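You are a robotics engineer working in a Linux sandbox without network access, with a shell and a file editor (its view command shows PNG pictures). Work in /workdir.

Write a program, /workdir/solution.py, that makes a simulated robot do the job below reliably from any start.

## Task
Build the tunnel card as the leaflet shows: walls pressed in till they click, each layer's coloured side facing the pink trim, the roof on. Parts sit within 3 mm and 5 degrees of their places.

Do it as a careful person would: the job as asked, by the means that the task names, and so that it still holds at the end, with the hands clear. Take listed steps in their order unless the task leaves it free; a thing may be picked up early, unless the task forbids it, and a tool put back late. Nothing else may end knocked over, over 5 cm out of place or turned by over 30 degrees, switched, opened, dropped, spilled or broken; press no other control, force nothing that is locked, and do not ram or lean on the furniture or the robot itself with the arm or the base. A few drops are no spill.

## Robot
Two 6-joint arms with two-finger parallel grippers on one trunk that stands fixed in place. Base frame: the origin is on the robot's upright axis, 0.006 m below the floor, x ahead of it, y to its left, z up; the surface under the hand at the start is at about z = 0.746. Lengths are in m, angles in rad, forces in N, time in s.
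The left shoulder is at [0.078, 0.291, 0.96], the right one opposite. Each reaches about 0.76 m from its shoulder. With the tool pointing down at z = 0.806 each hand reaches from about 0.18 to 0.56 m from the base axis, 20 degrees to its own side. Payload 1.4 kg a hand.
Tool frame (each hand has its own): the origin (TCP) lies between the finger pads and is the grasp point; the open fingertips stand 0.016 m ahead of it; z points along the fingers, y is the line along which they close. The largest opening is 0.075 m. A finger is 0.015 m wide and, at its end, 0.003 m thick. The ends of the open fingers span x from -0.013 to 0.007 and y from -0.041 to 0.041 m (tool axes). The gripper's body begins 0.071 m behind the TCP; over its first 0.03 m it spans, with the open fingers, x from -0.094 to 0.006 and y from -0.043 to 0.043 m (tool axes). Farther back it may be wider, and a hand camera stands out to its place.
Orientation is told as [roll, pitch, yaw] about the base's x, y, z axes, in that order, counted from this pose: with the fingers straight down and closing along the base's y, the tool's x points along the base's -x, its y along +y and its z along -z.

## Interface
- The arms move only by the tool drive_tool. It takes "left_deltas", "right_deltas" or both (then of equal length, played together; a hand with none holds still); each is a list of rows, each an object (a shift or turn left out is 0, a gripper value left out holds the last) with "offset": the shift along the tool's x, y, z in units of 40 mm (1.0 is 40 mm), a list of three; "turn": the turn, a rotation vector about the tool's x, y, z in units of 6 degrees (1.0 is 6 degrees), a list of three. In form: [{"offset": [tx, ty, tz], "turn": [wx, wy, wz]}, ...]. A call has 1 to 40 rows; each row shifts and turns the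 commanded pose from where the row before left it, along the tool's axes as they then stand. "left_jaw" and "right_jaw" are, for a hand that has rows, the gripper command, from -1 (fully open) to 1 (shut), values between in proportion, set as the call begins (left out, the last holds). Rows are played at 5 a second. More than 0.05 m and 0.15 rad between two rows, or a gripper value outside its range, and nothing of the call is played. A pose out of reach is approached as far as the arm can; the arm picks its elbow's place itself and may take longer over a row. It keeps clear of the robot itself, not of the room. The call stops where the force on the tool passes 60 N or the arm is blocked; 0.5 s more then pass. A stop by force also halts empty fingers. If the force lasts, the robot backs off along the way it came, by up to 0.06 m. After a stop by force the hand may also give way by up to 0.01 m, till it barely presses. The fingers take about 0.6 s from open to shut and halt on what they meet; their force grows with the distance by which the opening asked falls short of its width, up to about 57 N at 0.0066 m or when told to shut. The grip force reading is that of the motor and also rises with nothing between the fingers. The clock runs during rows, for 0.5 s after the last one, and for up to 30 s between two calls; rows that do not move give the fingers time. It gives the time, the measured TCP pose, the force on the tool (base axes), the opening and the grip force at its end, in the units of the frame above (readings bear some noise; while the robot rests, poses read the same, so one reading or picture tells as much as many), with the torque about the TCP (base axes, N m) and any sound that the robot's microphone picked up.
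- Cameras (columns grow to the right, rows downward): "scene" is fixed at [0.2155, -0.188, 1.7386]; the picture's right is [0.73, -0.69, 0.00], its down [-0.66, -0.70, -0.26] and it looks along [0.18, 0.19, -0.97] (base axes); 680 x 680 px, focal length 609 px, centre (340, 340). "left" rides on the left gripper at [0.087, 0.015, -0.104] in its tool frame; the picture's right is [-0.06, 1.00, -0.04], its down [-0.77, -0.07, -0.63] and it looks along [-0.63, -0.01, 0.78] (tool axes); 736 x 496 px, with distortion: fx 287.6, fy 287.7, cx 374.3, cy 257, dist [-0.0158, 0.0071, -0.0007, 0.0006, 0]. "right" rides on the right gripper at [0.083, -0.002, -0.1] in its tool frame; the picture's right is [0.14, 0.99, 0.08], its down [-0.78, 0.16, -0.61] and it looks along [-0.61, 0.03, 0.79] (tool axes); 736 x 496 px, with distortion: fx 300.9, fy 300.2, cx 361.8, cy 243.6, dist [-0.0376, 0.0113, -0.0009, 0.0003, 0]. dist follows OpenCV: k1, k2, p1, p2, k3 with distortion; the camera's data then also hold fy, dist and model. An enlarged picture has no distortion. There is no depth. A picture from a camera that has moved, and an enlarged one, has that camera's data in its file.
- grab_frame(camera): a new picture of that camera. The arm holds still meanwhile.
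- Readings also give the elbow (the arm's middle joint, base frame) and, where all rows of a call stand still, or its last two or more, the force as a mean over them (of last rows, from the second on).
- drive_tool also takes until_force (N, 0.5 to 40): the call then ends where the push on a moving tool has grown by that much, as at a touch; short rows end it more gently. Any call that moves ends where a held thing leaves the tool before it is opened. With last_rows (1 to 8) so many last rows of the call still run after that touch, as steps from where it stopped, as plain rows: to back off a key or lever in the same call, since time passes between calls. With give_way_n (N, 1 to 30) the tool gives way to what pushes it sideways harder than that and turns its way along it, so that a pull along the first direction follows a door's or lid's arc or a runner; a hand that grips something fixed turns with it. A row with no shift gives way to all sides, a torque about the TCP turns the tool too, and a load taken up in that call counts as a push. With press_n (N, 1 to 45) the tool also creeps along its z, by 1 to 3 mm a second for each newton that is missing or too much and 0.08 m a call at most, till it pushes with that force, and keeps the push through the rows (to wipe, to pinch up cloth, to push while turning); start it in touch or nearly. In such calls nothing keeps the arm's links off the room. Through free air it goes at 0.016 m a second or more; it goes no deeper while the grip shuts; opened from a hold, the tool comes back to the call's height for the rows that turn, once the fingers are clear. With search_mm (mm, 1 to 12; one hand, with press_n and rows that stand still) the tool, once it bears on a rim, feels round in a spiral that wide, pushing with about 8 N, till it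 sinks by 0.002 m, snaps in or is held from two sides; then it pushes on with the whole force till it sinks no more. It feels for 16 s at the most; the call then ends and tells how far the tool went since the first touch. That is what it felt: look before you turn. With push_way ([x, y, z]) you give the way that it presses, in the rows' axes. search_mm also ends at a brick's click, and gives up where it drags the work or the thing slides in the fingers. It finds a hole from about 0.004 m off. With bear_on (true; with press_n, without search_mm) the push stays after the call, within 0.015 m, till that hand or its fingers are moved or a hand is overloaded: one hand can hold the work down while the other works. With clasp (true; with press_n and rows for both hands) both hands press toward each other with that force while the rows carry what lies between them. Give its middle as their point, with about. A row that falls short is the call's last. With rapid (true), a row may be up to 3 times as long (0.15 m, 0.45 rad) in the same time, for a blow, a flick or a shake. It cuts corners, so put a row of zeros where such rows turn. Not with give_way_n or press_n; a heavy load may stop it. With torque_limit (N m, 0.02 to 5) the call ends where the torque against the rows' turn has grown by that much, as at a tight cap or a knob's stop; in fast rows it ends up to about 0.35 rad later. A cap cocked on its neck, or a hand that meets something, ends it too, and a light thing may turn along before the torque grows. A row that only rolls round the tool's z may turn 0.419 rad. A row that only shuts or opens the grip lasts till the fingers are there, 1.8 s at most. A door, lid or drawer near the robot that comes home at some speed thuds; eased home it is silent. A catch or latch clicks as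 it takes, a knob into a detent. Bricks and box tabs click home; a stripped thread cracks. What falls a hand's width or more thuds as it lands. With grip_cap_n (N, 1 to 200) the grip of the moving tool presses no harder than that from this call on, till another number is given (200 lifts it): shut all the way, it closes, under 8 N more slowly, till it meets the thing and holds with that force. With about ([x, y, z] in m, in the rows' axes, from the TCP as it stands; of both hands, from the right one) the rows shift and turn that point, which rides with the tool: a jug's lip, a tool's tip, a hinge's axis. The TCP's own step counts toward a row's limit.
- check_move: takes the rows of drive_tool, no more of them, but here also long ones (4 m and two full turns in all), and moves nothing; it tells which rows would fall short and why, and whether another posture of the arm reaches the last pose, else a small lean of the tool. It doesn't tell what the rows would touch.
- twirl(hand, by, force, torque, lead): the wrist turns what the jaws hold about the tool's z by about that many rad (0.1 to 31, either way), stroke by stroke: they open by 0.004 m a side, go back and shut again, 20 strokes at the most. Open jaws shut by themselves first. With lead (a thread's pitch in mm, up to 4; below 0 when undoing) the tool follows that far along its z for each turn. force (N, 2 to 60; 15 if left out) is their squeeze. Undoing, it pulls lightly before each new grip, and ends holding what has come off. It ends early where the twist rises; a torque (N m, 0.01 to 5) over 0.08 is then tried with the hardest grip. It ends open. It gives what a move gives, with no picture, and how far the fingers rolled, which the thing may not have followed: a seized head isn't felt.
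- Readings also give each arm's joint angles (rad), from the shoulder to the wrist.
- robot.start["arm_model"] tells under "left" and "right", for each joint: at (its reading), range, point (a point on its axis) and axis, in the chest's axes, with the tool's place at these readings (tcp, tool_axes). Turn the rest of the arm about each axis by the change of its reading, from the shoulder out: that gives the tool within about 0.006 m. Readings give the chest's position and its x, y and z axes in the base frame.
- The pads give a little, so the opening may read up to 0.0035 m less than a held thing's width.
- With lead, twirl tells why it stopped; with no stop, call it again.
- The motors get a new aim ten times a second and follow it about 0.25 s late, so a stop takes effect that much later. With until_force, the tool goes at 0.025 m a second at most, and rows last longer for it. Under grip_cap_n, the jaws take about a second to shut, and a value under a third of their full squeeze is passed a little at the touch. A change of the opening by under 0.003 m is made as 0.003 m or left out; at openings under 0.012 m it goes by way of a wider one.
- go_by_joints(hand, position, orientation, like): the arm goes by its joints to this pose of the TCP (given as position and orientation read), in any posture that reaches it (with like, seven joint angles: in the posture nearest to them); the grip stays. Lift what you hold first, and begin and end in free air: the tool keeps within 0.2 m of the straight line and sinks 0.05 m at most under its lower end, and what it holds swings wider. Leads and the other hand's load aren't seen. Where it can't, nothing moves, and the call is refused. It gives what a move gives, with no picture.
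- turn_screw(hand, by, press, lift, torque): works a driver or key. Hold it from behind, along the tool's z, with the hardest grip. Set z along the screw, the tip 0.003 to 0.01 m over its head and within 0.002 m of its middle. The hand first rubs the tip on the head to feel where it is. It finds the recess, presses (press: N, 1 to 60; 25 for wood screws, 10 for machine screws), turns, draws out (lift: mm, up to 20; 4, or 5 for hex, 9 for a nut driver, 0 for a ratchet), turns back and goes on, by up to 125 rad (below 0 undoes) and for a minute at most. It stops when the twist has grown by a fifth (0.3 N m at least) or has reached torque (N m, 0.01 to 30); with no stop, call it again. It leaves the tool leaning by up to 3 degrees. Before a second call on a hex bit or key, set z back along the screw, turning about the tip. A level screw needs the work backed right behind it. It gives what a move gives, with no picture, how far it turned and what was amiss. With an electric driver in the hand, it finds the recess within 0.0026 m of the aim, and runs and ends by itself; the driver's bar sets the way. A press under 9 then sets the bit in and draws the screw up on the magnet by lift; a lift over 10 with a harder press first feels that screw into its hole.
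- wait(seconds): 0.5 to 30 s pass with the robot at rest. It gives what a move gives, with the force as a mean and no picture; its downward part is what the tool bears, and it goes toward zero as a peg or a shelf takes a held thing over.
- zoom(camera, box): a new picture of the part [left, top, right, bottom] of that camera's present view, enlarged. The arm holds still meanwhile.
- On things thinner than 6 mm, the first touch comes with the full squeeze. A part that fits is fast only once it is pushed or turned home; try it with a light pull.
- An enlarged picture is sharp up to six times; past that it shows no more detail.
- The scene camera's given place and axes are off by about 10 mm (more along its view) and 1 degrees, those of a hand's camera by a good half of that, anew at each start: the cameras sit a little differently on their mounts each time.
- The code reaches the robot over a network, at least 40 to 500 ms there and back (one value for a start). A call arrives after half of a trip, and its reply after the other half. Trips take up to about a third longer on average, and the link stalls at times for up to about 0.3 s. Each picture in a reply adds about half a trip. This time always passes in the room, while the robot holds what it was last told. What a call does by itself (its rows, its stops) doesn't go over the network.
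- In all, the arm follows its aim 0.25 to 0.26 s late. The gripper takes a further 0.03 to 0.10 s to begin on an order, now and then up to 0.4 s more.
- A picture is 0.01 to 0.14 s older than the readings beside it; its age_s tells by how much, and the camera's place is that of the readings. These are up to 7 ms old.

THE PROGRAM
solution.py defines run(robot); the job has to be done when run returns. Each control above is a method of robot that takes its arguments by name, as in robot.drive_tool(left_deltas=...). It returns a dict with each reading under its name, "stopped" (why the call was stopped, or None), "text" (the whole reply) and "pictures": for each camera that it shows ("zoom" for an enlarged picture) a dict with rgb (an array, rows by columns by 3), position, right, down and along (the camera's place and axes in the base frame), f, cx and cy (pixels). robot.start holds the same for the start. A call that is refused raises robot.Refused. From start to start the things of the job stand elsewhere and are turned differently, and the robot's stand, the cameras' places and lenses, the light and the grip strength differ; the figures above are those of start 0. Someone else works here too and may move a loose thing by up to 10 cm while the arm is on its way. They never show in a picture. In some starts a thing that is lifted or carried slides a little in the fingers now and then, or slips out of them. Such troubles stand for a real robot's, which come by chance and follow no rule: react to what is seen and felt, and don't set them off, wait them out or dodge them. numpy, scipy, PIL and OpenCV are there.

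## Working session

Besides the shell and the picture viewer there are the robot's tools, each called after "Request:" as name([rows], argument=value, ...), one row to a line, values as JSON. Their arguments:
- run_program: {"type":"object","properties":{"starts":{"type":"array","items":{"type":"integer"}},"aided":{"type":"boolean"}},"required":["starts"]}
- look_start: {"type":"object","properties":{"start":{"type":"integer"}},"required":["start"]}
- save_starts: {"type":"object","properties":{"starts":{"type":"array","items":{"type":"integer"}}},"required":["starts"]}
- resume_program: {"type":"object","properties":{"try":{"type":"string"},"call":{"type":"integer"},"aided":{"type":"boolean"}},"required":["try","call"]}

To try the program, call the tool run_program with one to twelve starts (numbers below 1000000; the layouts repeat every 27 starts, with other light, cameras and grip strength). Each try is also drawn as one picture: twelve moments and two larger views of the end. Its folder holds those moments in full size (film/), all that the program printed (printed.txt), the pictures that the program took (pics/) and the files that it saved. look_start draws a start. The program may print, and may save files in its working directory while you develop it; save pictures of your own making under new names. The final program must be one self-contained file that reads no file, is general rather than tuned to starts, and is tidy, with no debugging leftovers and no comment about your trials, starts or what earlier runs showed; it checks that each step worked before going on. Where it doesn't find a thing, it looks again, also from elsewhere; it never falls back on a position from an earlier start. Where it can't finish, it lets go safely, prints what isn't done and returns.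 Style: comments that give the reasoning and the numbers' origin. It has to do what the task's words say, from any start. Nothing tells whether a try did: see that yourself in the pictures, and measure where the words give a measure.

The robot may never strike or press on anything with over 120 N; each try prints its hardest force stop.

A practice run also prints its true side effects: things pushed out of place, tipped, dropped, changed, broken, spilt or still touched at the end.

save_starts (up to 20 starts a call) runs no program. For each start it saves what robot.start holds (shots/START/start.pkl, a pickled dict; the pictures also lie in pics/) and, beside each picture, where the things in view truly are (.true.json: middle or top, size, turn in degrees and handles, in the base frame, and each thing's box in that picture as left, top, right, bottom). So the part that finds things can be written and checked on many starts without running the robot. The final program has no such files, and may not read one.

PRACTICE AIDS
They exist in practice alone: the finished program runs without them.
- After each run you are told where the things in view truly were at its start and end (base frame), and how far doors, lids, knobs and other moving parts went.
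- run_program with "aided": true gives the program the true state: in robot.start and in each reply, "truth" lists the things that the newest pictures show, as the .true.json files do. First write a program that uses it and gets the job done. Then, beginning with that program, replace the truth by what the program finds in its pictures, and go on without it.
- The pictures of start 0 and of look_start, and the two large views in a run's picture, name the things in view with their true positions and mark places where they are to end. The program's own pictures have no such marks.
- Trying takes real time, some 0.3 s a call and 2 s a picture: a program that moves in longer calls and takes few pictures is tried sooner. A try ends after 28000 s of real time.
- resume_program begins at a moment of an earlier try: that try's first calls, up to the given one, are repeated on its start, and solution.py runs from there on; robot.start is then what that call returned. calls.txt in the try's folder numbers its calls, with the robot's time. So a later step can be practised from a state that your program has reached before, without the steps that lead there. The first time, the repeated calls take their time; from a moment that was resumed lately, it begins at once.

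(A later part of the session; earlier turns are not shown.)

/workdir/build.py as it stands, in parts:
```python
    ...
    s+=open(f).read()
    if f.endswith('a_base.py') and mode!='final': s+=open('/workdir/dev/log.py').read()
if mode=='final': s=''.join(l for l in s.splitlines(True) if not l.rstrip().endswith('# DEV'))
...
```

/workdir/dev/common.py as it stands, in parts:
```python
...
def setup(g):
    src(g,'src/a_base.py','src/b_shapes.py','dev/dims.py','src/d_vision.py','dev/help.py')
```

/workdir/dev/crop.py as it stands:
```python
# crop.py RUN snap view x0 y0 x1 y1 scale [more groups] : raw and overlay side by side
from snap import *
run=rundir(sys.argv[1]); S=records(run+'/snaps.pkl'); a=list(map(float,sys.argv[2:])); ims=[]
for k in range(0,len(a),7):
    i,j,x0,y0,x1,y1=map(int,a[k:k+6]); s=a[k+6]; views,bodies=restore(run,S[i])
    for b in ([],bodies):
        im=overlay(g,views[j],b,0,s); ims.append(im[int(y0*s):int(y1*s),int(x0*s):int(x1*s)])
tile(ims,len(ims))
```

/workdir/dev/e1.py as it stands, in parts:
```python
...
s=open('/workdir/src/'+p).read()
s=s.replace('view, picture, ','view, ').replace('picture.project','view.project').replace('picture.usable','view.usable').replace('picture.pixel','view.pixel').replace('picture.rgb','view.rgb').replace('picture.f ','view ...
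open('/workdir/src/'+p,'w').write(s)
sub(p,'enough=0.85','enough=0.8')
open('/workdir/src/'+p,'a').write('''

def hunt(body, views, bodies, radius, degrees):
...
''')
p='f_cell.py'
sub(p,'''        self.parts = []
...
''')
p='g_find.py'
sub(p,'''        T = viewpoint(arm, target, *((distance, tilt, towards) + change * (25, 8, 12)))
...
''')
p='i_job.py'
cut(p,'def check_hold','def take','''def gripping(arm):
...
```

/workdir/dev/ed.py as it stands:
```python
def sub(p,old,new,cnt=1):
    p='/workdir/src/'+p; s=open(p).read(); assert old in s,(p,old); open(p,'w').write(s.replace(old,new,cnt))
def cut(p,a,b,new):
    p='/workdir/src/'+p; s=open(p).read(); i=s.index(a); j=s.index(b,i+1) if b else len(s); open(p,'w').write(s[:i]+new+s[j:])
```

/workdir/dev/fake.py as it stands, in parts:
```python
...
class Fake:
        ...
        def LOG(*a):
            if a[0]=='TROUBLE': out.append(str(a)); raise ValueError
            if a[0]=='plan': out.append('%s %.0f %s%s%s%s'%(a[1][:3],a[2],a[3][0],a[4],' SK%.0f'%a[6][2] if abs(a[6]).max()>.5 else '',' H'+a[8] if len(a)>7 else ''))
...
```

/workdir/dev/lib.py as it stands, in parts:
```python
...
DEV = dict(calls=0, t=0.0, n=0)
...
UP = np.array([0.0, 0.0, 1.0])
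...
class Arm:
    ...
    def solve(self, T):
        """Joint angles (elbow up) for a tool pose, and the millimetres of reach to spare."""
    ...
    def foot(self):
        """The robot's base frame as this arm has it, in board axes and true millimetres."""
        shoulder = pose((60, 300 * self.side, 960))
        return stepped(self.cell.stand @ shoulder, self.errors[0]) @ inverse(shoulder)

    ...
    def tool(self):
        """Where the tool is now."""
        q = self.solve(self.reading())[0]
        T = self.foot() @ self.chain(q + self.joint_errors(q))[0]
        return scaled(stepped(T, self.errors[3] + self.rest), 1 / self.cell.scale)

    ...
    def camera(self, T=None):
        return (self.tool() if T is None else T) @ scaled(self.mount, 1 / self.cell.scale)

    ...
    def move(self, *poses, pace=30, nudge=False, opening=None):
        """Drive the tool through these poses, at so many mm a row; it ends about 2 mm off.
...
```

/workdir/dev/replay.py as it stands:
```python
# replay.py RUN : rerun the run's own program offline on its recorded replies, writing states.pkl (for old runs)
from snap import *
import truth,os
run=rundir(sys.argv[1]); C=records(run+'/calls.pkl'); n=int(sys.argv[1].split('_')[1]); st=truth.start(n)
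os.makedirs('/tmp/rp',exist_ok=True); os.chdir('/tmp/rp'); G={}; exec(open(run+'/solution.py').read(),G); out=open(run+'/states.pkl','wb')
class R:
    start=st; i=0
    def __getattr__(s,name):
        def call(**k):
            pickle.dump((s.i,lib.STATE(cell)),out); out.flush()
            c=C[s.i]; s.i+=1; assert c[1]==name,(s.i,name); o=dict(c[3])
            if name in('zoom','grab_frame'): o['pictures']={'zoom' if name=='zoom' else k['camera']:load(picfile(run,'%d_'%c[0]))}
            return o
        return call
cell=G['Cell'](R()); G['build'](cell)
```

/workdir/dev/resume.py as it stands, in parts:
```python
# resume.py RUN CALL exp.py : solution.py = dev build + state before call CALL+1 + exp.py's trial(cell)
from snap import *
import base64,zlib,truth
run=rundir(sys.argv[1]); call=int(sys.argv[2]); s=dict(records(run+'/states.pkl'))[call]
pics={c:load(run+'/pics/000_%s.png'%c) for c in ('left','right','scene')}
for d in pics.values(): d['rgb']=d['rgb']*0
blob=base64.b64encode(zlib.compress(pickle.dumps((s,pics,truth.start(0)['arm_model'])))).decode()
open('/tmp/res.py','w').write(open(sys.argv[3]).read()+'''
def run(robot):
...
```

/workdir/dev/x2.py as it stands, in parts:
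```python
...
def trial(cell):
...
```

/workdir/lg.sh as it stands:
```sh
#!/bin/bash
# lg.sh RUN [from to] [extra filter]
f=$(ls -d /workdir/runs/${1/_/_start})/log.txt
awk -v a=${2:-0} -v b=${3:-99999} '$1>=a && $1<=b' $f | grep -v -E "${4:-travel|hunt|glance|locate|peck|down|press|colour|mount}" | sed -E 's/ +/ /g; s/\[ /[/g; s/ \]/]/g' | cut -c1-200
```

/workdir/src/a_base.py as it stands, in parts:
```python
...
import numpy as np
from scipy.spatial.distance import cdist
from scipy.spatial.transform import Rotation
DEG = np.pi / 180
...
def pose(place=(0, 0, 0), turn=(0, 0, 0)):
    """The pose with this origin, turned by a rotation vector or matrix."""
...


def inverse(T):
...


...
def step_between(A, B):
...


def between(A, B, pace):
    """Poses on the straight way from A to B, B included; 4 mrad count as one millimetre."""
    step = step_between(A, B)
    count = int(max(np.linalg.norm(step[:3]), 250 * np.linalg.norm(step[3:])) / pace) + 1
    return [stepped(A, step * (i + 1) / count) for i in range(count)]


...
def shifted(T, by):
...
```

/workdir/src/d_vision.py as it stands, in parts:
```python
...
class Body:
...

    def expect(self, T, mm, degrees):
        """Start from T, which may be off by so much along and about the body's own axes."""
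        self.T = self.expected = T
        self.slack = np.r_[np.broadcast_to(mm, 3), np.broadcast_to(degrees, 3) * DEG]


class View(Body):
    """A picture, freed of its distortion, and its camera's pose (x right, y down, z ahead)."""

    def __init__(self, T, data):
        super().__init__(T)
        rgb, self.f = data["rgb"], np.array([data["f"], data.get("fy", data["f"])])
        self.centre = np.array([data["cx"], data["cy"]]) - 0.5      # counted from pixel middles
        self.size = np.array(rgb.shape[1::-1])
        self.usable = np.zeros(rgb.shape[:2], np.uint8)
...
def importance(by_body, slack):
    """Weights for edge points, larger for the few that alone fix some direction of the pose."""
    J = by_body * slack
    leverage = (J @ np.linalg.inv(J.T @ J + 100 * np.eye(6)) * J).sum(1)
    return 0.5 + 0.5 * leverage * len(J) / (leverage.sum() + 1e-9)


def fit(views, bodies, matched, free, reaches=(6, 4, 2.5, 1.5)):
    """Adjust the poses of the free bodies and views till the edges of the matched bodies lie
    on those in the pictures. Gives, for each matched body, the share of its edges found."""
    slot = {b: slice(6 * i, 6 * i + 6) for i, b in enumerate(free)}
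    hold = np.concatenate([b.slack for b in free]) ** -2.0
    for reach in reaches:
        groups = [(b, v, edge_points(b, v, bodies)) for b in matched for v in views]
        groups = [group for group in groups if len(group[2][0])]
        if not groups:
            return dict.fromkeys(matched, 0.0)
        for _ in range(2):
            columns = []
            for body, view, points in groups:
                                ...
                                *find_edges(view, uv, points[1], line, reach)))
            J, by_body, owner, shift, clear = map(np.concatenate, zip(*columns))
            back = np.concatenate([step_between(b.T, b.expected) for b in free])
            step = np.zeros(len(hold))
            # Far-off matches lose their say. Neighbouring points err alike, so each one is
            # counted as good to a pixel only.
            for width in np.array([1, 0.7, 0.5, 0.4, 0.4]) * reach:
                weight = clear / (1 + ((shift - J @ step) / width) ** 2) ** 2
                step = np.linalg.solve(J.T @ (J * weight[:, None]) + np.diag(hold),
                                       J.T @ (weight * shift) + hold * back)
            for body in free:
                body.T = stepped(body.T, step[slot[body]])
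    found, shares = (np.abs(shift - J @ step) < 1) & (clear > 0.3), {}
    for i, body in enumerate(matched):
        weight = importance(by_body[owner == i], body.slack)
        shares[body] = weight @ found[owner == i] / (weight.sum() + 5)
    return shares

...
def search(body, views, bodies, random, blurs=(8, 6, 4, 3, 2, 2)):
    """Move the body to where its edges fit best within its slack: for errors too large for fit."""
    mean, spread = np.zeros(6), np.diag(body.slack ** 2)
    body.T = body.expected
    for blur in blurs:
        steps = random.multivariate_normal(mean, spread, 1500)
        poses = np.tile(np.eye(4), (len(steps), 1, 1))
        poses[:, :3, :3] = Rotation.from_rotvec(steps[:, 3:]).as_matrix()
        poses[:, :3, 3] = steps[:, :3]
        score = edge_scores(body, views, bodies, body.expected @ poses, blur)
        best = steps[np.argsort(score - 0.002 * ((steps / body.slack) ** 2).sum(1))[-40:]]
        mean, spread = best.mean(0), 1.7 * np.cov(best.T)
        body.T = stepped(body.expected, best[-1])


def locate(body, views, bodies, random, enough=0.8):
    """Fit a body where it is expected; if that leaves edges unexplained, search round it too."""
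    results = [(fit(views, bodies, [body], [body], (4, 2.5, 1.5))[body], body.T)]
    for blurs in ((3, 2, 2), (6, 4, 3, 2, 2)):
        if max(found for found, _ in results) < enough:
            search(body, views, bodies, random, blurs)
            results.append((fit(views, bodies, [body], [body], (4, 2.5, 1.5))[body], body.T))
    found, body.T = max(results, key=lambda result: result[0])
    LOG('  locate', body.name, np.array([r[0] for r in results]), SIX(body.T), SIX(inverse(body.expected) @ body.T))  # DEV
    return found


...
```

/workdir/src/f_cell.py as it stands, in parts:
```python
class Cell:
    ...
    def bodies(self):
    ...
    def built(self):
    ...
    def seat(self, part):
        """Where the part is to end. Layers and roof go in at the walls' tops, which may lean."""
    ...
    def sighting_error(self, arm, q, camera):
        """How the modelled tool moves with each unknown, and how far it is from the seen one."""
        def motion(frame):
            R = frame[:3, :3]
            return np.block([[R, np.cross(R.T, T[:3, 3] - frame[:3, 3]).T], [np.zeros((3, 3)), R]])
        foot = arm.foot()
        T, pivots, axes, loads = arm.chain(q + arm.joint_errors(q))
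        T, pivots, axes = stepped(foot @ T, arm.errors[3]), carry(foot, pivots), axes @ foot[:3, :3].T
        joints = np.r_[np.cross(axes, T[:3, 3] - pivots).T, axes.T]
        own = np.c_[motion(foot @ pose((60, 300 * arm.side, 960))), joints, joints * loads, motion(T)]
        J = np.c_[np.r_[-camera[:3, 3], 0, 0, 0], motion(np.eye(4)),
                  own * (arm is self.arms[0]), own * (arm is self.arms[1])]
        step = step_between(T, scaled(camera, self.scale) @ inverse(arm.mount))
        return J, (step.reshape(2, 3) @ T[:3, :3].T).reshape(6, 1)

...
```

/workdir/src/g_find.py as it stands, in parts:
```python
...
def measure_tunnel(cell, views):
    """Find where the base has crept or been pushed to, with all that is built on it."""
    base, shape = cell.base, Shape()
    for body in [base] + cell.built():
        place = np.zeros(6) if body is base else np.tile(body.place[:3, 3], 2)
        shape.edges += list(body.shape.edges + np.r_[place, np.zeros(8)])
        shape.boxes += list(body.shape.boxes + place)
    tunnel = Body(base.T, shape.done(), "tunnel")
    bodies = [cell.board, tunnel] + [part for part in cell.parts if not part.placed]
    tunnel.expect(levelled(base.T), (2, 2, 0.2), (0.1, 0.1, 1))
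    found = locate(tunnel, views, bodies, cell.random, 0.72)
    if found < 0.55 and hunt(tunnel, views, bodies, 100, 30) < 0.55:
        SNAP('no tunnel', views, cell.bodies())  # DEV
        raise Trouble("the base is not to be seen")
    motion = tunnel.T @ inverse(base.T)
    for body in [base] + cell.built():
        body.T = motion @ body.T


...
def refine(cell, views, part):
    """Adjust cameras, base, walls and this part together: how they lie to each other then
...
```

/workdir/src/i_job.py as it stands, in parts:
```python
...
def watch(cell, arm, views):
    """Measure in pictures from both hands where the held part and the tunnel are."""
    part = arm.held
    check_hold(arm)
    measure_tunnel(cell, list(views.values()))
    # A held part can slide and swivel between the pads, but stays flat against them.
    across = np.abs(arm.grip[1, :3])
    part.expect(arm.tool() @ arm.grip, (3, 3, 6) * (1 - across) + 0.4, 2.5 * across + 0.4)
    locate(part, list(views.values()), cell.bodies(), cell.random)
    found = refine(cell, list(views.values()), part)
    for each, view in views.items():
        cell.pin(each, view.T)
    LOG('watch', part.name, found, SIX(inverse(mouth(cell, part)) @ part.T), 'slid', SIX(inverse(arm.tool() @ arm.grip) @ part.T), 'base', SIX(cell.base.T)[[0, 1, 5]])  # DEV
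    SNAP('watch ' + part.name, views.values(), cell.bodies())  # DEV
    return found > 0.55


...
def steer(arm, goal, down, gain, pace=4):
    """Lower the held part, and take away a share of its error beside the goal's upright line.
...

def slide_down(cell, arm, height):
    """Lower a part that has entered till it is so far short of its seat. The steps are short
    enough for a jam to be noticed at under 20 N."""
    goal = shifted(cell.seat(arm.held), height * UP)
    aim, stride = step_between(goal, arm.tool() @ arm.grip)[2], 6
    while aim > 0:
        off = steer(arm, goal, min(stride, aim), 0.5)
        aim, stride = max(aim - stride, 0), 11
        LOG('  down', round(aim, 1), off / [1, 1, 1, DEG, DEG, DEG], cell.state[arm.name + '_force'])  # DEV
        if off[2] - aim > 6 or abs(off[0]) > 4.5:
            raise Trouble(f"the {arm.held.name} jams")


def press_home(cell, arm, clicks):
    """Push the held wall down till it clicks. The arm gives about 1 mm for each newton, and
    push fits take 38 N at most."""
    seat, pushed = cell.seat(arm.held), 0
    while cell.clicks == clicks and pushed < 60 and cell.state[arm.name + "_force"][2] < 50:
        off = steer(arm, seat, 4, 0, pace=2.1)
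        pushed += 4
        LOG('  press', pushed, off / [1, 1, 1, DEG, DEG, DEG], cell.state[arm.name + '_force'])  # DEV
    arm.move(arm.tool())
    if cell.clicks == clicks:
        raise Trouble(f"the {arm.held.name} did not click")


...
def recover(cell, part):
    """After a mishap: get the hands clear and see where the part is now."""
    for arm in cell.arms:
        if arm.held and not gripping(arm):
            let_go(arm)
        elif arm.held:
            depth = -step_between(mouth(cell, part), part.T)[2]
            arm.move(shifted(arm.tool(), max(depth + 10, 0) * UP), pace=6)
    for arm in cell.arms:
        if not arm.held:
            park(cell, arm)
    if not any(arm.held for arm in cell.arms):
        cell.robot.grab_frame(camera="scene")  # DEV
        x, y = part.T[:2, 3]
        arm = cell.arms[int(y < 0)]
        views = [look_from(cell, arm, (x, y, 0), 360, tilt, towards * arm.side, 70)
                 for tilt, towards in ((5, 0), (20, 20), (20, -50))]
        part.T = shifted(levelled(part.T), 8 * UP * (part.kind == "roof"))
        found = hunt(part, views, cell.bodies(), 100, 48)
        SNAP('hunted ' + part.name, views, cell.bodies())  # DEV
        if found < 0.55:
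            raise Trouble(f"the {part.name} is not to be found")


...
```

View /workdir/m.png

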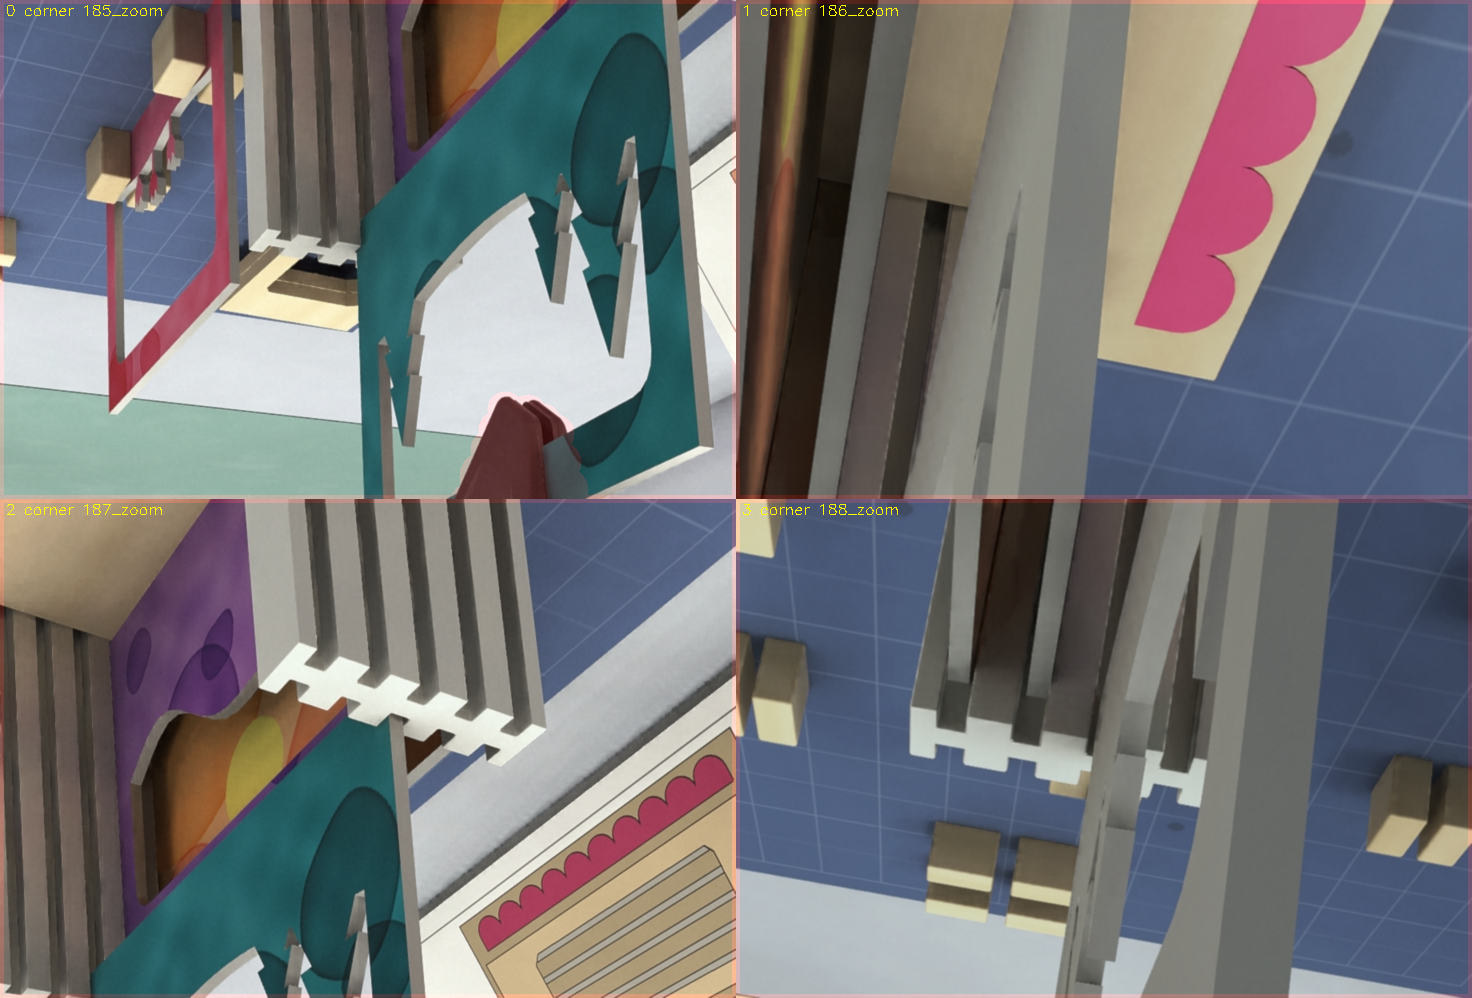

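```bash
cd /workdir/dev; cat > e2.py <<'E'
from ed import *
p='d_vision.py'
cut(p,'    def expect(self, T, mm, degrees):','class View','''    def expect(self, T, mm, degrees, pivot=np.eye(4)):
        """Start from T, which may be off by so much along and about the body's own axes, or
        those of a pivot on it. The slack's columns are these six steps."""
        self.T = self.expected = T
        sizes = np.r_[np.broadcast_to(mm, 3), np.broadcast_to(degrees, 3) * DEG]
        self.slack = motion(pivot, np.zeros(3)) * sizes


''')
sub(p,'J = by_body * slack','J = by_body @ slack')
sub(p,'hold = np.concatenate([b.slack for b in free]) ** -2.0','hold = block_diag(*(np.linalg.inv(b.slack @ b.slack.T) for b in free))')
sub(p,'''np.diag(hold),
                                       J.T @ (weight * shift) + hold * back)''','''hold,
                                       J.T @ (weight * shift) + hold @ back)''')
sub(p,'np.diag(body.slack ** 2)','body.slack @ body.slack.T')
sub(p,'''        best = steps[np.argsort(score - 0.002 * ((steps / body.slack) ** 2).sum(1))[-40:]]''','''        score -= 0.002 * (np.linalg.solve(body.slack, steps.T) ** 2).sum(0)
        best = steps[np.argsort(score)[-40:]]''')
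sub(p,'random, enough=0.8):','random, enough=0.8, searches=2):')
sub(p,'for blurs in ((3, 2, 2), (6, 4, 3, 2, 2)):','for blurs in [(3, 2, 2)] + [(6, 4, 3, 2, 2)] * (searches - 1):')
sub('a_base.py','def between(','''def motion(frame, point):
    """The matrix that turns a small step of a frame into shift and turn of a point riding on it."""
    R = frame[:3, :3]
    return np.block([[R, np.cross(R.T, point - frame[:3, 3]).T], [np.zeros((3, 3)), R]])


def between(''')
sub('a_base.py','from scipy.spatial.distance','from scipy.linalg import block_diag\nfrom scipy.spatial.distance')
p='f_cell.py'
cut(p,'        def motion(frame):','        foot = arm.foot()','')
sub(p,'''        own = np.c_[motion(foot @ pose((60, 300 * arm.side, 960))), joints, joints * loads, motion(T)]
        J = np.c_[np.r_[-camera[:3, 3], 0, 0, 0], motion(np.eye(4)),''','''        own = np.c_[motion(foot @ pose((60, 300 * arm.side, 960)), T[:3, 3]),
                    joints, joints * loads, motion(T, T[:3, 3])]
        J = np.c_[np.r_[-camera[:3, 3], 0, 0, 0], motion(np.eye(4), T[:3, 3]),''')
sub('g_find.py','''    motion = tunnel.T @ inverse(base.T)
    for body in [base] + cell.built():
        body.T = motion @ body.T''','''    moved = tunnel.T @ inverse(base.T)
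    for body in [base] + cell.built():
        body.T = moved @ body.T''')
p='i_job.py'
cut(p,'    # A held part can slide and swivel','    found = refine(','''    # A held part can slide and swivel between the pads. Mostly it stays flat against them, but
    # a layer may also hang bent by some degrees.
    for mm, degrees, searches in (((4, 0.5, 5), (0.4, 2, 0.4), 2), ((6, 0.7, 7), (3, 4, 3), 6)):
        part.expect(arm.tool() @ arm.grip, mm, degrees, inverse(arm.grip))
        if locate(part, list(views.values()), cell.bodies(), cell.random, 0.72, searches) > 0.66:
            break
''')
cut(p,'def slide_down','def press_home','''def slide_down(cell, arm, height):
    """Lower a part that has entered till it is so far short of its seat. A layer buckles under
    about 4 N, so one that catches in its grooves is not pushed on: let go, it slides by itself."""
    goal = shifted(cell.seat(arm.held), height * UP)
    aim = step_between(goal, arm.tool() @ arm.grip)[2]
    while aim > 0:
        off = steer(arm, goal, min(7, aim), 0.5)
        aim = max(aim - 7, 0)
        LOG('  down', round(aim, 1), off / [1, 1, 1, DEG, DEG, DEG], cell.state[arm.name + '_force'])  # DEV
        if off[2] - aim > 6 or abs(off[0]) > 2.5:
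            LOG('CAUGHT', arm.held.name, off[2] + height)  # DEV
            return arm.move(shifted(goal, (off[2] + 1) * UP) @ inverse(arm.grip), pace=4)


''')
sub(p,'''        cell.robot.grab_frame(camera="scene")  # DEV
''','''        cell.robot.grab_frame(camera="scene")  # DEV
        if part.T[2, 3] > 12: raise ValueError('dropped')  # DEV
''')
E
python3 e2.py; OMP_NUM_THREADS=1 python3 fake.py 3 | cut -c1-100; cd ..; python3 build.py dev
```

```text
3 10s 204 lef 4 l(-2 t15); rig 3 r(-2 t5); ora 5 r(0 t30 R); pur 8 l(0 t54 L); tea 7 r(0 t30 R); pin
```

Request:
run_program(starts=[0,7,3,8,9,11,14,18], aided=true)

```text
start 0: the program ran to its end; ended at 327 s after 213 calls; force stops 0; side effects: none; picture: runs/018_start0/film.png
truly, at the start (base frame, m): orange sky layer middle [0.38, -0.215, 0.797], turned -94.0 degrees; purple hill layer middle [0.57, 0.143, 0.79], turned -94.0 degrees; teal tree layer middle [0.4, 0.155, 0.793], turned -94.0 degrees; pink tulip layer middle [0.461, -0.22, 0.796], turned -94.0 degrees; cream window layer middle [0.483, 0.149, 0.798], turned -94.0 degrees; tunnel card roof middle [0.549, -0.272, 0.767], turned 83.0 degrees; white grooved wall middle [0.511, 0.269, 0.805], turned 86.0 degrees; white grooved wall middle [0.409, -0.339, 0.805], turned 86.0 degrees; tunnel card base middle [0.472, -0.036, 0.76], turned -94.0 degrees; blue project board middle [0.47, -0.036, 0.759], turned -94.0 degrees
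truly, at the end (base frame, m): orange sky layer middle [0.498, -0.038, 0.809], turned -94.0 degrees; purple hill layer middle [0.489, -0.036, 0.802], turned -93.0 degrees; teal tree layer middle [0.48, -0.036, 0.87], turned -94.0 degrees; pink tulip layer middle [0.461, -0.22, 0.796], turned -94.0 degrees; cream window layer middle [0.483, 0.149, 0.798], turned -94.0 degrees; tunnel card roof middle [0.549, -0.272, 0.767], turned 83.0 degrees; white grooved wall middle [0.484, 0.025, 0.809], turned 86.0 degrees; white grooved wall middle [0.476, -0.097, 0.809], turned 86.0 degrees; tunnel card base middle [0.472, -0.036, 0.76], turned -94.0 degrees; blue project board middle [0.47, -0.036, 0.759], turned -94.0 degrees
the teal layer is not in its place
 ~~~~~~~^^^^^^^^^^^^
  File "solution.py", line 1517, in recover
    if part.T[2, 3] > 12: raise ValueError('dropped')  # DEV
                          ^^^^^^^^^^^^^^^^^^^^^^^^^^^
ValueError: dropped

start 7: the program ran to its end; ended at 462 s after 307 calls; force stops 0; side effects: none; picture: runs/018_start7/film.png
truly, at the start (base frame, m): orange sky layer middle [0.37, -0.33, 0.791], turned -93.0 degrees; purple hill layer middle [0.549, 0.024, 0.784], turned -93.0 degrees; teal tree layer middle [0.383, 0.031, 0.786], turned -93.0 degrees; pink tulip layer middle [0.452, -0.334, 0.79], turned -93.0 degrees; cream window layer middle [0.463, 0.027, 0.792], turned -93.0 degrees; tunnel card roof middle [0.536, -0.366, 0.762], turned -93.0 degrees; white grooved wall middle [0.502, 0.145, 0.798], turned 88.0 degrees; white grooved wall middle [0.392, -0.427, 0.798], turned 88.0 degrees; tunnel card base middle [0.457, -0.153, 0.754], turned -93.0 degrees; blue project board middle [0.456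, -0.153, 0.753], turned -93.0 degrees; beech feed block middle [0.437, 0.585, 0.768], turned -133.0 degrees; black hand wheel middle [0.565, 0.603, 0.785], turned -92.0 degrees; black bearing clamp middle [0.435, 0.71, 0.749], turned -89.0 degrees; silver bearing block middle [0.437, 0.76, 0.761], turned -92.0 degrees; tunnel card leaflet middle [0.733, -0.152, 0.873], turned -95.0 degrees
truly, at the end (base frame, m): orange sky layer middle [0.485, -0.151, 0.802], turned -93.0 degrees; purple hill layer middle [0.476, -0.15, 0.795], turned -93.0 degrees; teal tree layer middle [0.467, -0.15, 0.798], turned -93.0 degrees; pink tulip layer middle [0.458, -0.151, 0.866], turned -92.0 degrees; cream window layer middle [0.462, 0.027, 0.792], turned -93.0 degrees; tunnel card roof middle [0.536, -0.366, 0.762], turned -93.0 degrees; white grooved wall middle [0.47, -0.091, 0.802], turned 88.0 degrees; white grooved wall middle [0.465, -0.211, 0.802], turned 88.0 degrees; tunnel card base middle [0.46, -0.15, 0.754], turned -92.0 degrees; blue project board middle [0.456, -0.153, 0.753], turned -93.0 degrees; beech feed block middle [0.437, 0.585, 0.768], turned -133.0 degrees
the pink layer is not in its place
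 ~~~~~~~^^^^^^^^^^^^
  File "solution.py", line 1517, in recover
    if part.T[2, 3] > 12: raise ValueError('dropped')  # DEV
                          ^^^^^^^^^^^^^^^^^^^^^^^^^^^
ValueError: dropped

start 3: the program ran to its end; ended at 497 s after 313 calls; force stops 0; side effects: none; picture: runs/018_start3/film.png
truly, at the start (base frame, m): orange sky layer middle [0.39, -0.247, 0.794], turned -84.0 degrees; purple hill layer middle [0.52, 0.144, 0.786], turned -84.0 degrees; teal tree layer middle [0.348, 0.127, 0.789], turned -84.0 degrees; pink tulip layer middle [0.474, -0.238, 0.792], turned -84.0 degrees; cream window layer middle [0.432, 0.135, 0.794], turned -84.0 degrees; tunnel card roof middle [0.566, -0.259, 0.763], turned -84.0 degrees; white grooved wall middle [0.422, 0.285, 0.801], turned 90.0 degrees; white grooved wall middle [0.442, -0.366, 0.801], turned 96.0 degrees; tunnel card base middle [0.453, -0.052, 0.755], turned -84.0 degrees; blue project board middle [0.451, -0.052, 0.754], turned -84.0 degrees
truly, at the end (base frame, m): orange sky layer middle [0.481, -0.051, 0.805], turned -85.0 degrees; purple hill layer middle [0.471, -0.051, 0.798], turned -85.0 degrees; teal tree layer middle [0.462, -0.052, 0.801], turned -85.0 degrees; pink tulip layer middle [0.452, -0.053, 0.804], turned -85.0 degrees; cream window layer middle [0.442, -0.054, 0.806], turned -85.0 degrees; tunnel card roof middle [0.461, -0.053, 0.857], turned 95.0 degrees; white grooved wall middle [0.456, 0.01, 0.805], turned 95.0 degrees; white grooved wall middle [0.467, -0.114, 0.805], turned 96.0 degrees; tunnel card base middle [0.454, -0.053, 0.755], turned -85.0 degrees; blue project board middle [0.451, -0.052, 0.754], turned -84.0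 degrees

start 8: the program ran to its end; ended at 144 s after 104 calls; force stops 0; side effects: tunnel wall0 is still touched; picture: runs/018_start8/film.png
truly, at the start (base frame, m): orange sky layer middle [0.405, -0.31, 0.797], turned -92.0 degrees; purple hill layer middle [0.592, 0.062, 0.79], turned -92.0 degrees; teal tree layer middle [0.417, 0.07, 0.792], turned -92.0 degrees; pink tulip layer middle [0.49, -0.314, 0.796], turned -92.0 degrees; cream window layer middle [0.502, 0.066, 0.798], turned -93.0 degrees; tunnel card roof middle [0.589, -0.345, 0.766], turned -129.0 degrees; white grooved wall middle [0.527, 0.19, 0.805], turned 88.0 degrees; white grooved wall middle [0.44, -0.437, 0.805], turned 88.0 degrees; tunnel card base middle [0.496, -0.124, 0.758], turned -92.0 degrees; blue project board middle [0.494, -0.124, 0.757], turned -92.0 degrees
truly, at the end (base frame, m): orange sky layer middle [0.406, -0.31, 0.797], turned -93.0 degrees; purple hill layer middle [0.592, 0.062, 0.79], turned -93.0 degrees; teal tree layer middle [0.417, 0.07, 0.792], turned -93.0 degrees; pink tulip layer middle [0.491, -0.314, 0.796], turned -93.0 degrees; cream window layer middle [0.502, 0.066, 0.798], turned -93.0 degrees; tunnel card roof middle [0.589, -0.345, 0.766], turned -129.0 degrees; white grooved wall middle [0.507, -0.069, 0.856], turned 88.0 degrees; white grooved wall middle [0.44, -0.437, 0.805], turned 87.0 degrees; tunnel card base middle [0.512, -0.131, 0.758], turned -91.0 degrees; blue project board middle [0.494, -0.124, 0.757], turned -93.0 degrees; tunnel card leaflet middle [0.779, -0.257, 0.877], turned -94.0 degrees
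the left wall did not click
the left wall is not to be seen in the fingers
the left wall is not to be seen in the fingers
ack (most recent call last):
  File "solution.py", line 1551, in run
    build(cell)
    ~~~~~^^^^^^
  File "solution.py", line 1541, in build
    raise Trouble("gave up")
<run_path>.Trouble: gave up

start 9: the program ran to its end; ended at 694 s after 385 calls; force stops 0; side effects: none; picture: runs/018_start9/film.png
truly, at the start (base frame, m): orange sky layer middle [0.439, -0.174, 0.798], turned -85.0 degrees; purple hill layer middle [0.571, 0.207, 0.791], turned -85.0 degrees; teal tree layer middle [0.402, 0.192, 0.793], turned -85.0 degrees; pink tulip layer middle [0.522, -0.166, 0.797], turned -85.0 degrees; cream window layer middle [0.482, 0.199, 0.799], turned -85.0 degrees; tunnel card roof middle [0.607, -0.199, 0.768], turned -119.0 degrees; white grooved wall middle [0.477, 0.295, 0.805], turned 93.0 degrees; white grooved wall middle [0.49, -0.29, 0.805], turned 95.0 degrees; tunnel card base middle [0.503, 0.017, 0.76], turned -85.0 degrees; blue project board middle [0.501, 0.016, 0.759], turned -85.0 degrees
truly, at the end (base frame, m): orange sky layer middle [0.53, 0.019, 0.809], turned -85.0 degrees; purple hill layer middle [0.52, 0.018, 0.802], turned -85.0 degrees; teal tree layer middle [0.511, 0.017, 0.805], turned -85.0 degrees; pink tulip layer middle [0.501, 0.016, 0.808], turned -85.0 degrees; cream window layer middle [0.492, 0.015, 0.81], turned -85.0 degrees; tunnel card roof middle [0.51, 0.017, 0.86], turned -85.0 degrees; white grooved wall middle [0.505, 0.077, 0.809], turned 95.0 degrees; white grooved wall middle [0.516, -0.044, 0.809], turned 95.0 degrees; tunnel card base middle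 [0.503, 0.016, 0.76], turned -85.0 degrees; blue project board middle [0.501, 0.016, 0.759], turned -85.0 degrees
the base is not to be seen
the base is not to be seen

start 11: the program ran to its end; ended at 475 s after 350 calls; force stops 0; side effects: none; picture: runs/018_start11/film.png
truly, at the start (base frame, m): orange sky layer middle [0.395, -0.132, 0.791], turned -89.0 degrees; purple hill layer middle [0.556, 0.245, 0.784], turned -89.0 degrees; teal tree layer middle [0.384, 0.242, 0.786], turned -89.0 degrees; pink tulip layer middle [0.478, -0.13, 0.79], turned -89.0 degrees; cream window layer middle [0.469, 0.243, 0.792], turned -89.0 degrees; tunnel card roof middle [0.574, -0.179, 0.76], turned -68.0 degrees; white grooved wall middle [0.486, 0.366, 0.798], turned 91.0 degrees; white grooved wall middle [0.436, -0.254, 0.798], turned 91.0 degrees; tunnel card base middle [0.472, 0.056, 0.753], turned -89.0 degrees; blue project board middle [0.47, 0.056, 0.752], turned -89.0 degrees
truly, at the end (base frame, m): orange sky layer middle [0.501, 0.055, 0.803], turned -90.0 degrees; purple hill layer middle [0.492, 0.056, 0.795], turned -90.0 degrees; teal tree layer middle [0.483, 0.055, 0.798], turned -90.0 degrees; pink tulip layer middle [0.472, 0.055, 0.801], turned -90.0 degrees; cream window layer middle [0.463, 0.055, 0.803], turned -90.0 degrees; tunnel card roof middle [0.483, 0.056, 0.854], turned -90.0 degrees; white grooved wall middle [0.482, 0.117, 0.802], turned 90.0 degrees; white grooved wall middle [0.482, -0.007, 0.802], turned 90.0 degrees; tunnel card base middle [0.474, 0.055, 0.753], turned -90.0 degrees; blue project board middle [0.471, 0.056, 0.752], turned -89.0 degrees

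start 14: the program ran to its end; ended at 366 s after 244 calls; force stops 0; side effects: tunnel hill is still touched; picture: runs/018_start14/film.png
truly, at the start (base frame, m): orange sky layer middle [0.449, -0.264, 0.786], turned -90.0 degrees; purple hill layer middle [0.607, 0.101, 0.779], turned -90.0 degrees; teal tree layer middle [0.44, 0.1, 0.781], turned -90.0 degrees; pink tulip layer middle [0.529, -0.263, 0.785], turned -90.0 degrees; cream window layer middle [0.522, 0.1, 0.787], turned -90.0 degrees; tunnel card roof middle [0.604, -0.302, 0.757], turned -65.0 degrees; white grooved wall middle [0.539, 0.22, 0.793], turned 90.0 degrees; white grooved wall middle [0.496, -0.355, 0.793], turned 93.0 degrees; tunnel card base middle [0.524, -0.081, 0.749], turned -90.0 degrees; blue project board middle [0.522, -0.081, 0.748], turned -90.0 degrees; beech feed block middle [0.443, 0.731, 0.763], turned -93.0 degrees; black bearing clamp middle [0.455, 0.779, 0.744], turned -86.0 degrees
truly, at the end (base frame, m): orange sky layer middle [0.555, -0.105, 0.798], turned -94.0 degrees; purple hill layer middle [0.544, -0.084, 0.902], turned -91.0 degrees; teal tree layer middle [0.44, 0.1, 0.781], turned -90.0 degrees; pink tulip layer middle [0.529, -0.263, 0.785], turned -90.0 degrees; cream window layer middle [0.522, 0.1, 0.787], turned -90.0 degrees; tunnel card roof middle [0.605, -0.302, 0.757], turned -65.0 degrees; white grooved wall middle [0.541, -0.044, 0.797], turned 86.0 degrees; white grooved wall middle [0.532, -0.164, 0.797], turned 86.0 degrees; tunnel card base middle [0.528, -0.103, 0.749], turned -94.0 degrees; blue project board middle [0.522, -0.081, 0.748], turned -90.0 degrees; tunnel card leaflet middle [0.791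, -0.098, 0.868], turned -92.0 degrees
the base is not to be seen
the base is not to be seen
the base is not to be seen
ack (most recent call last):
  File "solution.py", line 1551, in run
    build(cell)
    ~~~~~^^^^^^
  File "solution.py", line 1541, in build
    raise Trouble("gave up")
<run_path>.Trouble: gave up

start 18: the program ran to its end; ended at 298 s after 186 calls; force stops 0; side effects: tunnel wall1 is still touched; picture: runs/018_start18/film.png
truly, at the start (base frame, m): orange sky layer middle [0.459, -0.114, 0.798], turned -85.0 degrees; purple hill layer middle [0.588, 0.261, 0.791], turned -85.0 degrees; teal tree layer middle [0.423, 0.246, 0.794], turned -85.0 degrees; pink tulip layer middle [0.541, -0.106, 0.797], turned -85.0 degrees; cream window layer middle [0.502, 0.253, 0.799], turned -85.0 degrees; tunnel card roof middle [0.625, -0.15, 0.769], turned 97.0 degrees; white grooved wall middle [0.511, 0.373, 0.806], turned 95.0 degrees; white grooved wall middle [0.524, -0.204, 0.806], turned 82.0 degrees; tunnel card base middle [0.521, 0.073, 0.761], turned -85.0 degrees; blue project board middle [0.519, 0.073, 0.76], turned -85.0 degrees
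truly, at the end (base frame, m): orange sky layer middle [0.46, -0.113, 0.798], turned -85.0 degrees; purple hill layer middle [0.589, 0.262, 0.791], turned -85.0 degrees; teal tree layer middle [0.423, 0.246, 0.794], turned -85.0 degrees; pink tulip layer middle [0.542, -0.106, 0.797], turned -85.0 degrees; cream window layer middle [0.502, 0.253, 0.799], turned -85.0 degrees; tunnel card roof middle [0.626, -0.149, 0.769], turned 97.0 degrees; white grooved wall middle [0.605, 0.165, 0.809], turned 93.0 degrees; white grooved wall middle [0.609, 0.043, 0.821], turned 92.0 degrees; tunnel card base middle [0.6, 0.105, 0.761], turned -87.0 degrees; blue project board middle [0.52, 0.074, 0.76], turned -85.0 degrees; tunnel card leaflet middle [0.79, 0.147, 0.881], turned -83.0 degrees
the right wall did not click
the right wall did not click
the right wall did not click
ack (most recent call last):
  File "solution.py", line 1551, in run
    build(cell)
    ~~~~~^^^^^^
  File "solution.py", line 1541, in build
    raise Trouble("gave up")
<run_path>.Trouble: gave up
```

```bash
cd /workdir; cat > dev/sum.py <<'E'
# sum.py 018 : one block per start
import sys,glob,re
for d in sorted(glob.glob('/workdir/runs/%s*'%(sys.argv[1].replace('_','_start'))),key=lambda d:int(d.split('start')[1])):
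    out=[]
    try: L=open(d+'/log.txt').read().split('\n')
    except FileNotFoundError: continue
    for l in L:
        w=l.replace('[',' ').replace(']',' ').split()
        if len(w)<4: continue
        n=w[3][:3]
        if w[2]=='IN': out.append(n+':'+w[-1])
        elif w[2]=='CAUGHT': out.append('caught%.0f'%float(w[-1]))
        elif w[2]=='TROUBLE': out.append('!%s<%s>'%(w[0],' '.join(w[4:11])))
        elif w[2]=='wide' and w[3]!='False': out.append('wide%s(%s)'%(w[0],w[3]))
        elif w[2]=='watch':
            i=w.index('slid'); v=[float(x) for x in w[i+1:i+7]]; f=float(w[i-7])
            if sum(x*x for x in v[:3])>7 or max(map(abs,v[3:]))>1.5 or f<.66: out.append('w%s(%.2f %s)'%(w[0],f,' '.join('%.0f'%x for x in v)))
        elif w[2]=='PLACED':
            i=w.index('base'); f=float(w[i-7]); v=[float(x) for x in w[i-6:i]]
            if f<.66 or max(map(abs,v))>1.2: out.append('p%s(%.2f %s)'%(w[0],f,' '.join('%.1f'%x for x in v)))
        elif 'thud' in l: out.append('thud'+w[0])
    print(d.split('start')[1],*out)
E
python3 dev/sum.py 018; ./lg.sh 018_8 45 95 "travel|hunt|glance|locate|peck" | cut -c1-150;  ./lg.sh 018_18 70 120 "travel|hunt|glance|locate|peck" | cut -c1-150
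```

```text
0 lef:0 rig:0 ora:1 pur:0 tea:0 caught75 p210(0.74 0.1 -0.8 65.5 1.0 -0.5 -0.5) !210<teal layer is not in its place>
3 lef:0 rig:0 ora:0 pur:0 tea:0 pin:0 cre:0 roo:0
7 lef:0 rig:0 ora:0 pur:0 tea:5 caught74 pin:0 caught81 p304(0.70 0.7 -1.1 68.3 0.5 0.6 0.3) !304<pink layer is not in its place>
8 lef:2 !90<left wall did not click> w96(0.44 -5 -0 -1 -0 3 -1) !96<left wall is not to be seen> w102(0.48 -5 0 -1 -0 2 1) !102<left wall is not to be seen>
9 lef:0 rig:0 ora:0 pur:3 tea:1 pin:0 cre:0 !339<base is not to be seen> !348<base is not to be seen> w357(0.62 -3 0 -0 -0 -0 -1) w378(0.64 -0 0 -0 0 -0 -0) roo:1
11 lef:0 rig:0 ora:2 pur:0 tea:0 pin:0 cre:0 roo:0
14 lef:0 rig:0 ora:3 !230<base is not to be seen> wide236(0.396) !236<base is not to be seen> wide242(0.3) !242<base is not to be seen>
18 wide8(0.468) w39(0.81 1 -0 -2 -0 -1 -0) lef:1 w82(0.84 3 0 -6 0 -2 -0) rig:0 !109<right wall did not click> w115(0.76 -19 -0 6 -0 12 -0) rig:0 !147<right wall did not click> w153(0.82 -21 -0 5 -0 13 -0) rig:0 !184<right wall did not click>
66 93s watch left wall 0.858 [-1.52 -0.54 4.42 -0.13 0.63 -0.24] slid [-0.85 -0.25 0.22 -0.23 0.57 -0.22] base [0.22 -0.18 -0.1]
74 99s watch left wall 0.851 [-0.39 0.3 -5.63 -0.17 0.16 -0.22] slid [-0.21 -0.25 -0.37 -0.14 0.09 0.05] base [0.12 0.49 0.18]
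74 99s IN left wall 2
75 101s press 4 [-0. -0.04 0.96 -0.03 -0.1 -0.27] [1.2, -0.4, 1.8]
76 102s press 8 [1.2 1.04 -0.51 0.18 -0.33 -0.19] [-6.4, 5.5, 6.1]
77 104s press 12 [2.03 1.53 -1.19 0.35 -0.57 -0.16] [-6.4, 5.0, 8.4]
78 105s press 16 [4.34 1.3 -1.83 0.34 -1.13 -0.27] [-1.1, -1.7, 12.7]
79 106s press 20 [6.29 1.12 -2.87 0.36 -1.64 -0.12] [-4.0, 2.0, 14.1]
80 107s press 24 [10.16 0.5 -3.53 0.04 -2.6 0.02] [-2.4, -1.3, 14.4]
81 108s press 28 [12.84 -0.02 -4.57 0.15 -3.12 0.25] [-5.2, 0.2, 18.6]
82 110s press 32 [16.54 -0.09 -5.31 0.13 -4.02 0.48] [-6.2, 2.5, 19.8]
83 111s press 36 [21.71 -2.5 -5.7 -0.22 -5.21 0.64] [-5.7, 2.3, 19.6]
84 112s press 40 [25.43 -2.81 -6.21 -0.34 -6.06 0.86] [-5.4, 0.3, 21.5]
85 113s press 44 [28.69 -3.36 -6.92 -0.34 -6.86 1.03] [-7.0, 3.2, 24.5]
86 114s press 48 [35.82 -3.75 -7.43 -0.29 -8.05 1.47] [-7.1, 3.2, 24.7]
87 116s press 52 [40.79 -4.41 -7.93 -0.31 -9.13 1.94] [-5.6, 3.9, 23.6]
88 117s press 56 [44.17 -3.75 -9.34 -0.53 -9.92 1.99] [-3.6, 2.7, 22.8]
89 118s press 60 [46.32 -4.05 -11.08 -0.7 -10.67 2.18] [-3.9, 3.1, 23.5]
90 119s TROUBLE the left wall did not click
71 120s PLACED left wall 0.794 [-0.16 0.05 0.28 0.1 -0.06 0.08] base [0.18 0.92 0.26]
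71 120s plan right wall 5.783 right (-2 0 86|t35 to-0) skew [0. 0. 0.]
77 135s closed 10.7 [-1.99 -0.24 0.19 0.14 -0.06 0.02]
82 146s watch right wall 0.84 [-0.73 -0.32 19.22 -0.55 -1.38 0.32] slid [3.23 0.14 -5.82 0.01 -1.73 -0.12] base [-0.04 0.65 0.22]
85 149s watch right wall 0.835 [1.37 -1.45 10.67 -0.42 -0.71 -0.35] slid [-0.05 -0.22 0.09 -0.09 -0.13 -0.19] base [0.01 0.73 0.28]
93 157s watch right wall 0.805 [-0.49 -0.44 -4.48 0.3 0.33 -0.03] slid [-0.41 0.35 -0.03 0.24 0.13 0.05] base [-0.21 0.99 0.2]
93 157s IN right wall 0
94 160s press 4 [0.36 -1.4 0.91 0.16 0.19 -0.08] [3.6, 3.3, 2.9]
95 161s press 8 [0.9 -1.22 0.04 0.1 0.08 -0.1] [5.9, 3.9, 5.9]
96 162s press 12 [0.61 -1.01 -1.42 0.1 0.08 -0.1] [1.8, 0.9, 11.1]
97 164s press 16 [0.95 -0.51 -2.47 0.26 -0.22 0.04] [1.1, 1.2, 14.3]
98 165s press 20 [1.1 -1.02 -3.19 0.22 -0.21 0.01] [-4.8, -2.6, 17.4]
99 166s press 24 [3.96 -0.7 -4.32 0.31 -0.84 0.13] [-2.7, -1.0, 20.8]
100 168s press 28 [8.99 -0.34 -5.8 0.12 -1.8 0.12] [-3.6, -2.2, 22.3]
101 169s press 32 [10.75 0.14 -6.73 0.09 -2.19 0.26] [-5.1, -1.9, 23.8]
102 170s press 36 [12.53 0.5 -7.65 0.03 -2.71 0.17] [-7.0, -2.8, 26.3]
103 172s press 40 [13.67 0.69 -10.22 0.01 -2.88 0.18] [-8.3, -3.1, 28.3]
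104 173s press 44 [14.76 0.33 -13.8 -0.08 -2.97 0.24] [-9.1, -4.0, 27.2]
105 174s press 48 [15.65 0.14 -16.46 -0.11 -3.26 0.25] [-10.3, -3.9, 29.6]
106 176s press 52 [27.58 3.77 -17.57 0.35 -5.44 -0.13] [-8.2, -3.3, 27.9]
107 177s press 56 [30.15 4.12 -18.59 0.38 -6.01 -0.09] [-7.2, -2.6, 30.7]
108 178s press 60 [32.91 4.87 -19.36 0.24 -6.59 -0.31] [-8.6, -2.8, 33.3]
109 180s TROUBLE the right wall did not click
115 190s watch right wall 0.759 [-42.67 -8.36 34.06 -0.52 11.66 0.44] slid [-18.54 -0.39 6.04 -0.21 12.05 -0.4] base [25.03 8.75 -0.53]
120 203s watch right wall 0.684 [-3.19 -3.67 23.74 -0. 0.93 -0.34] slid [0.64 0.11 -0.88 -0. 0.22 0.03] base [25.23 8.98 -0.59]
```

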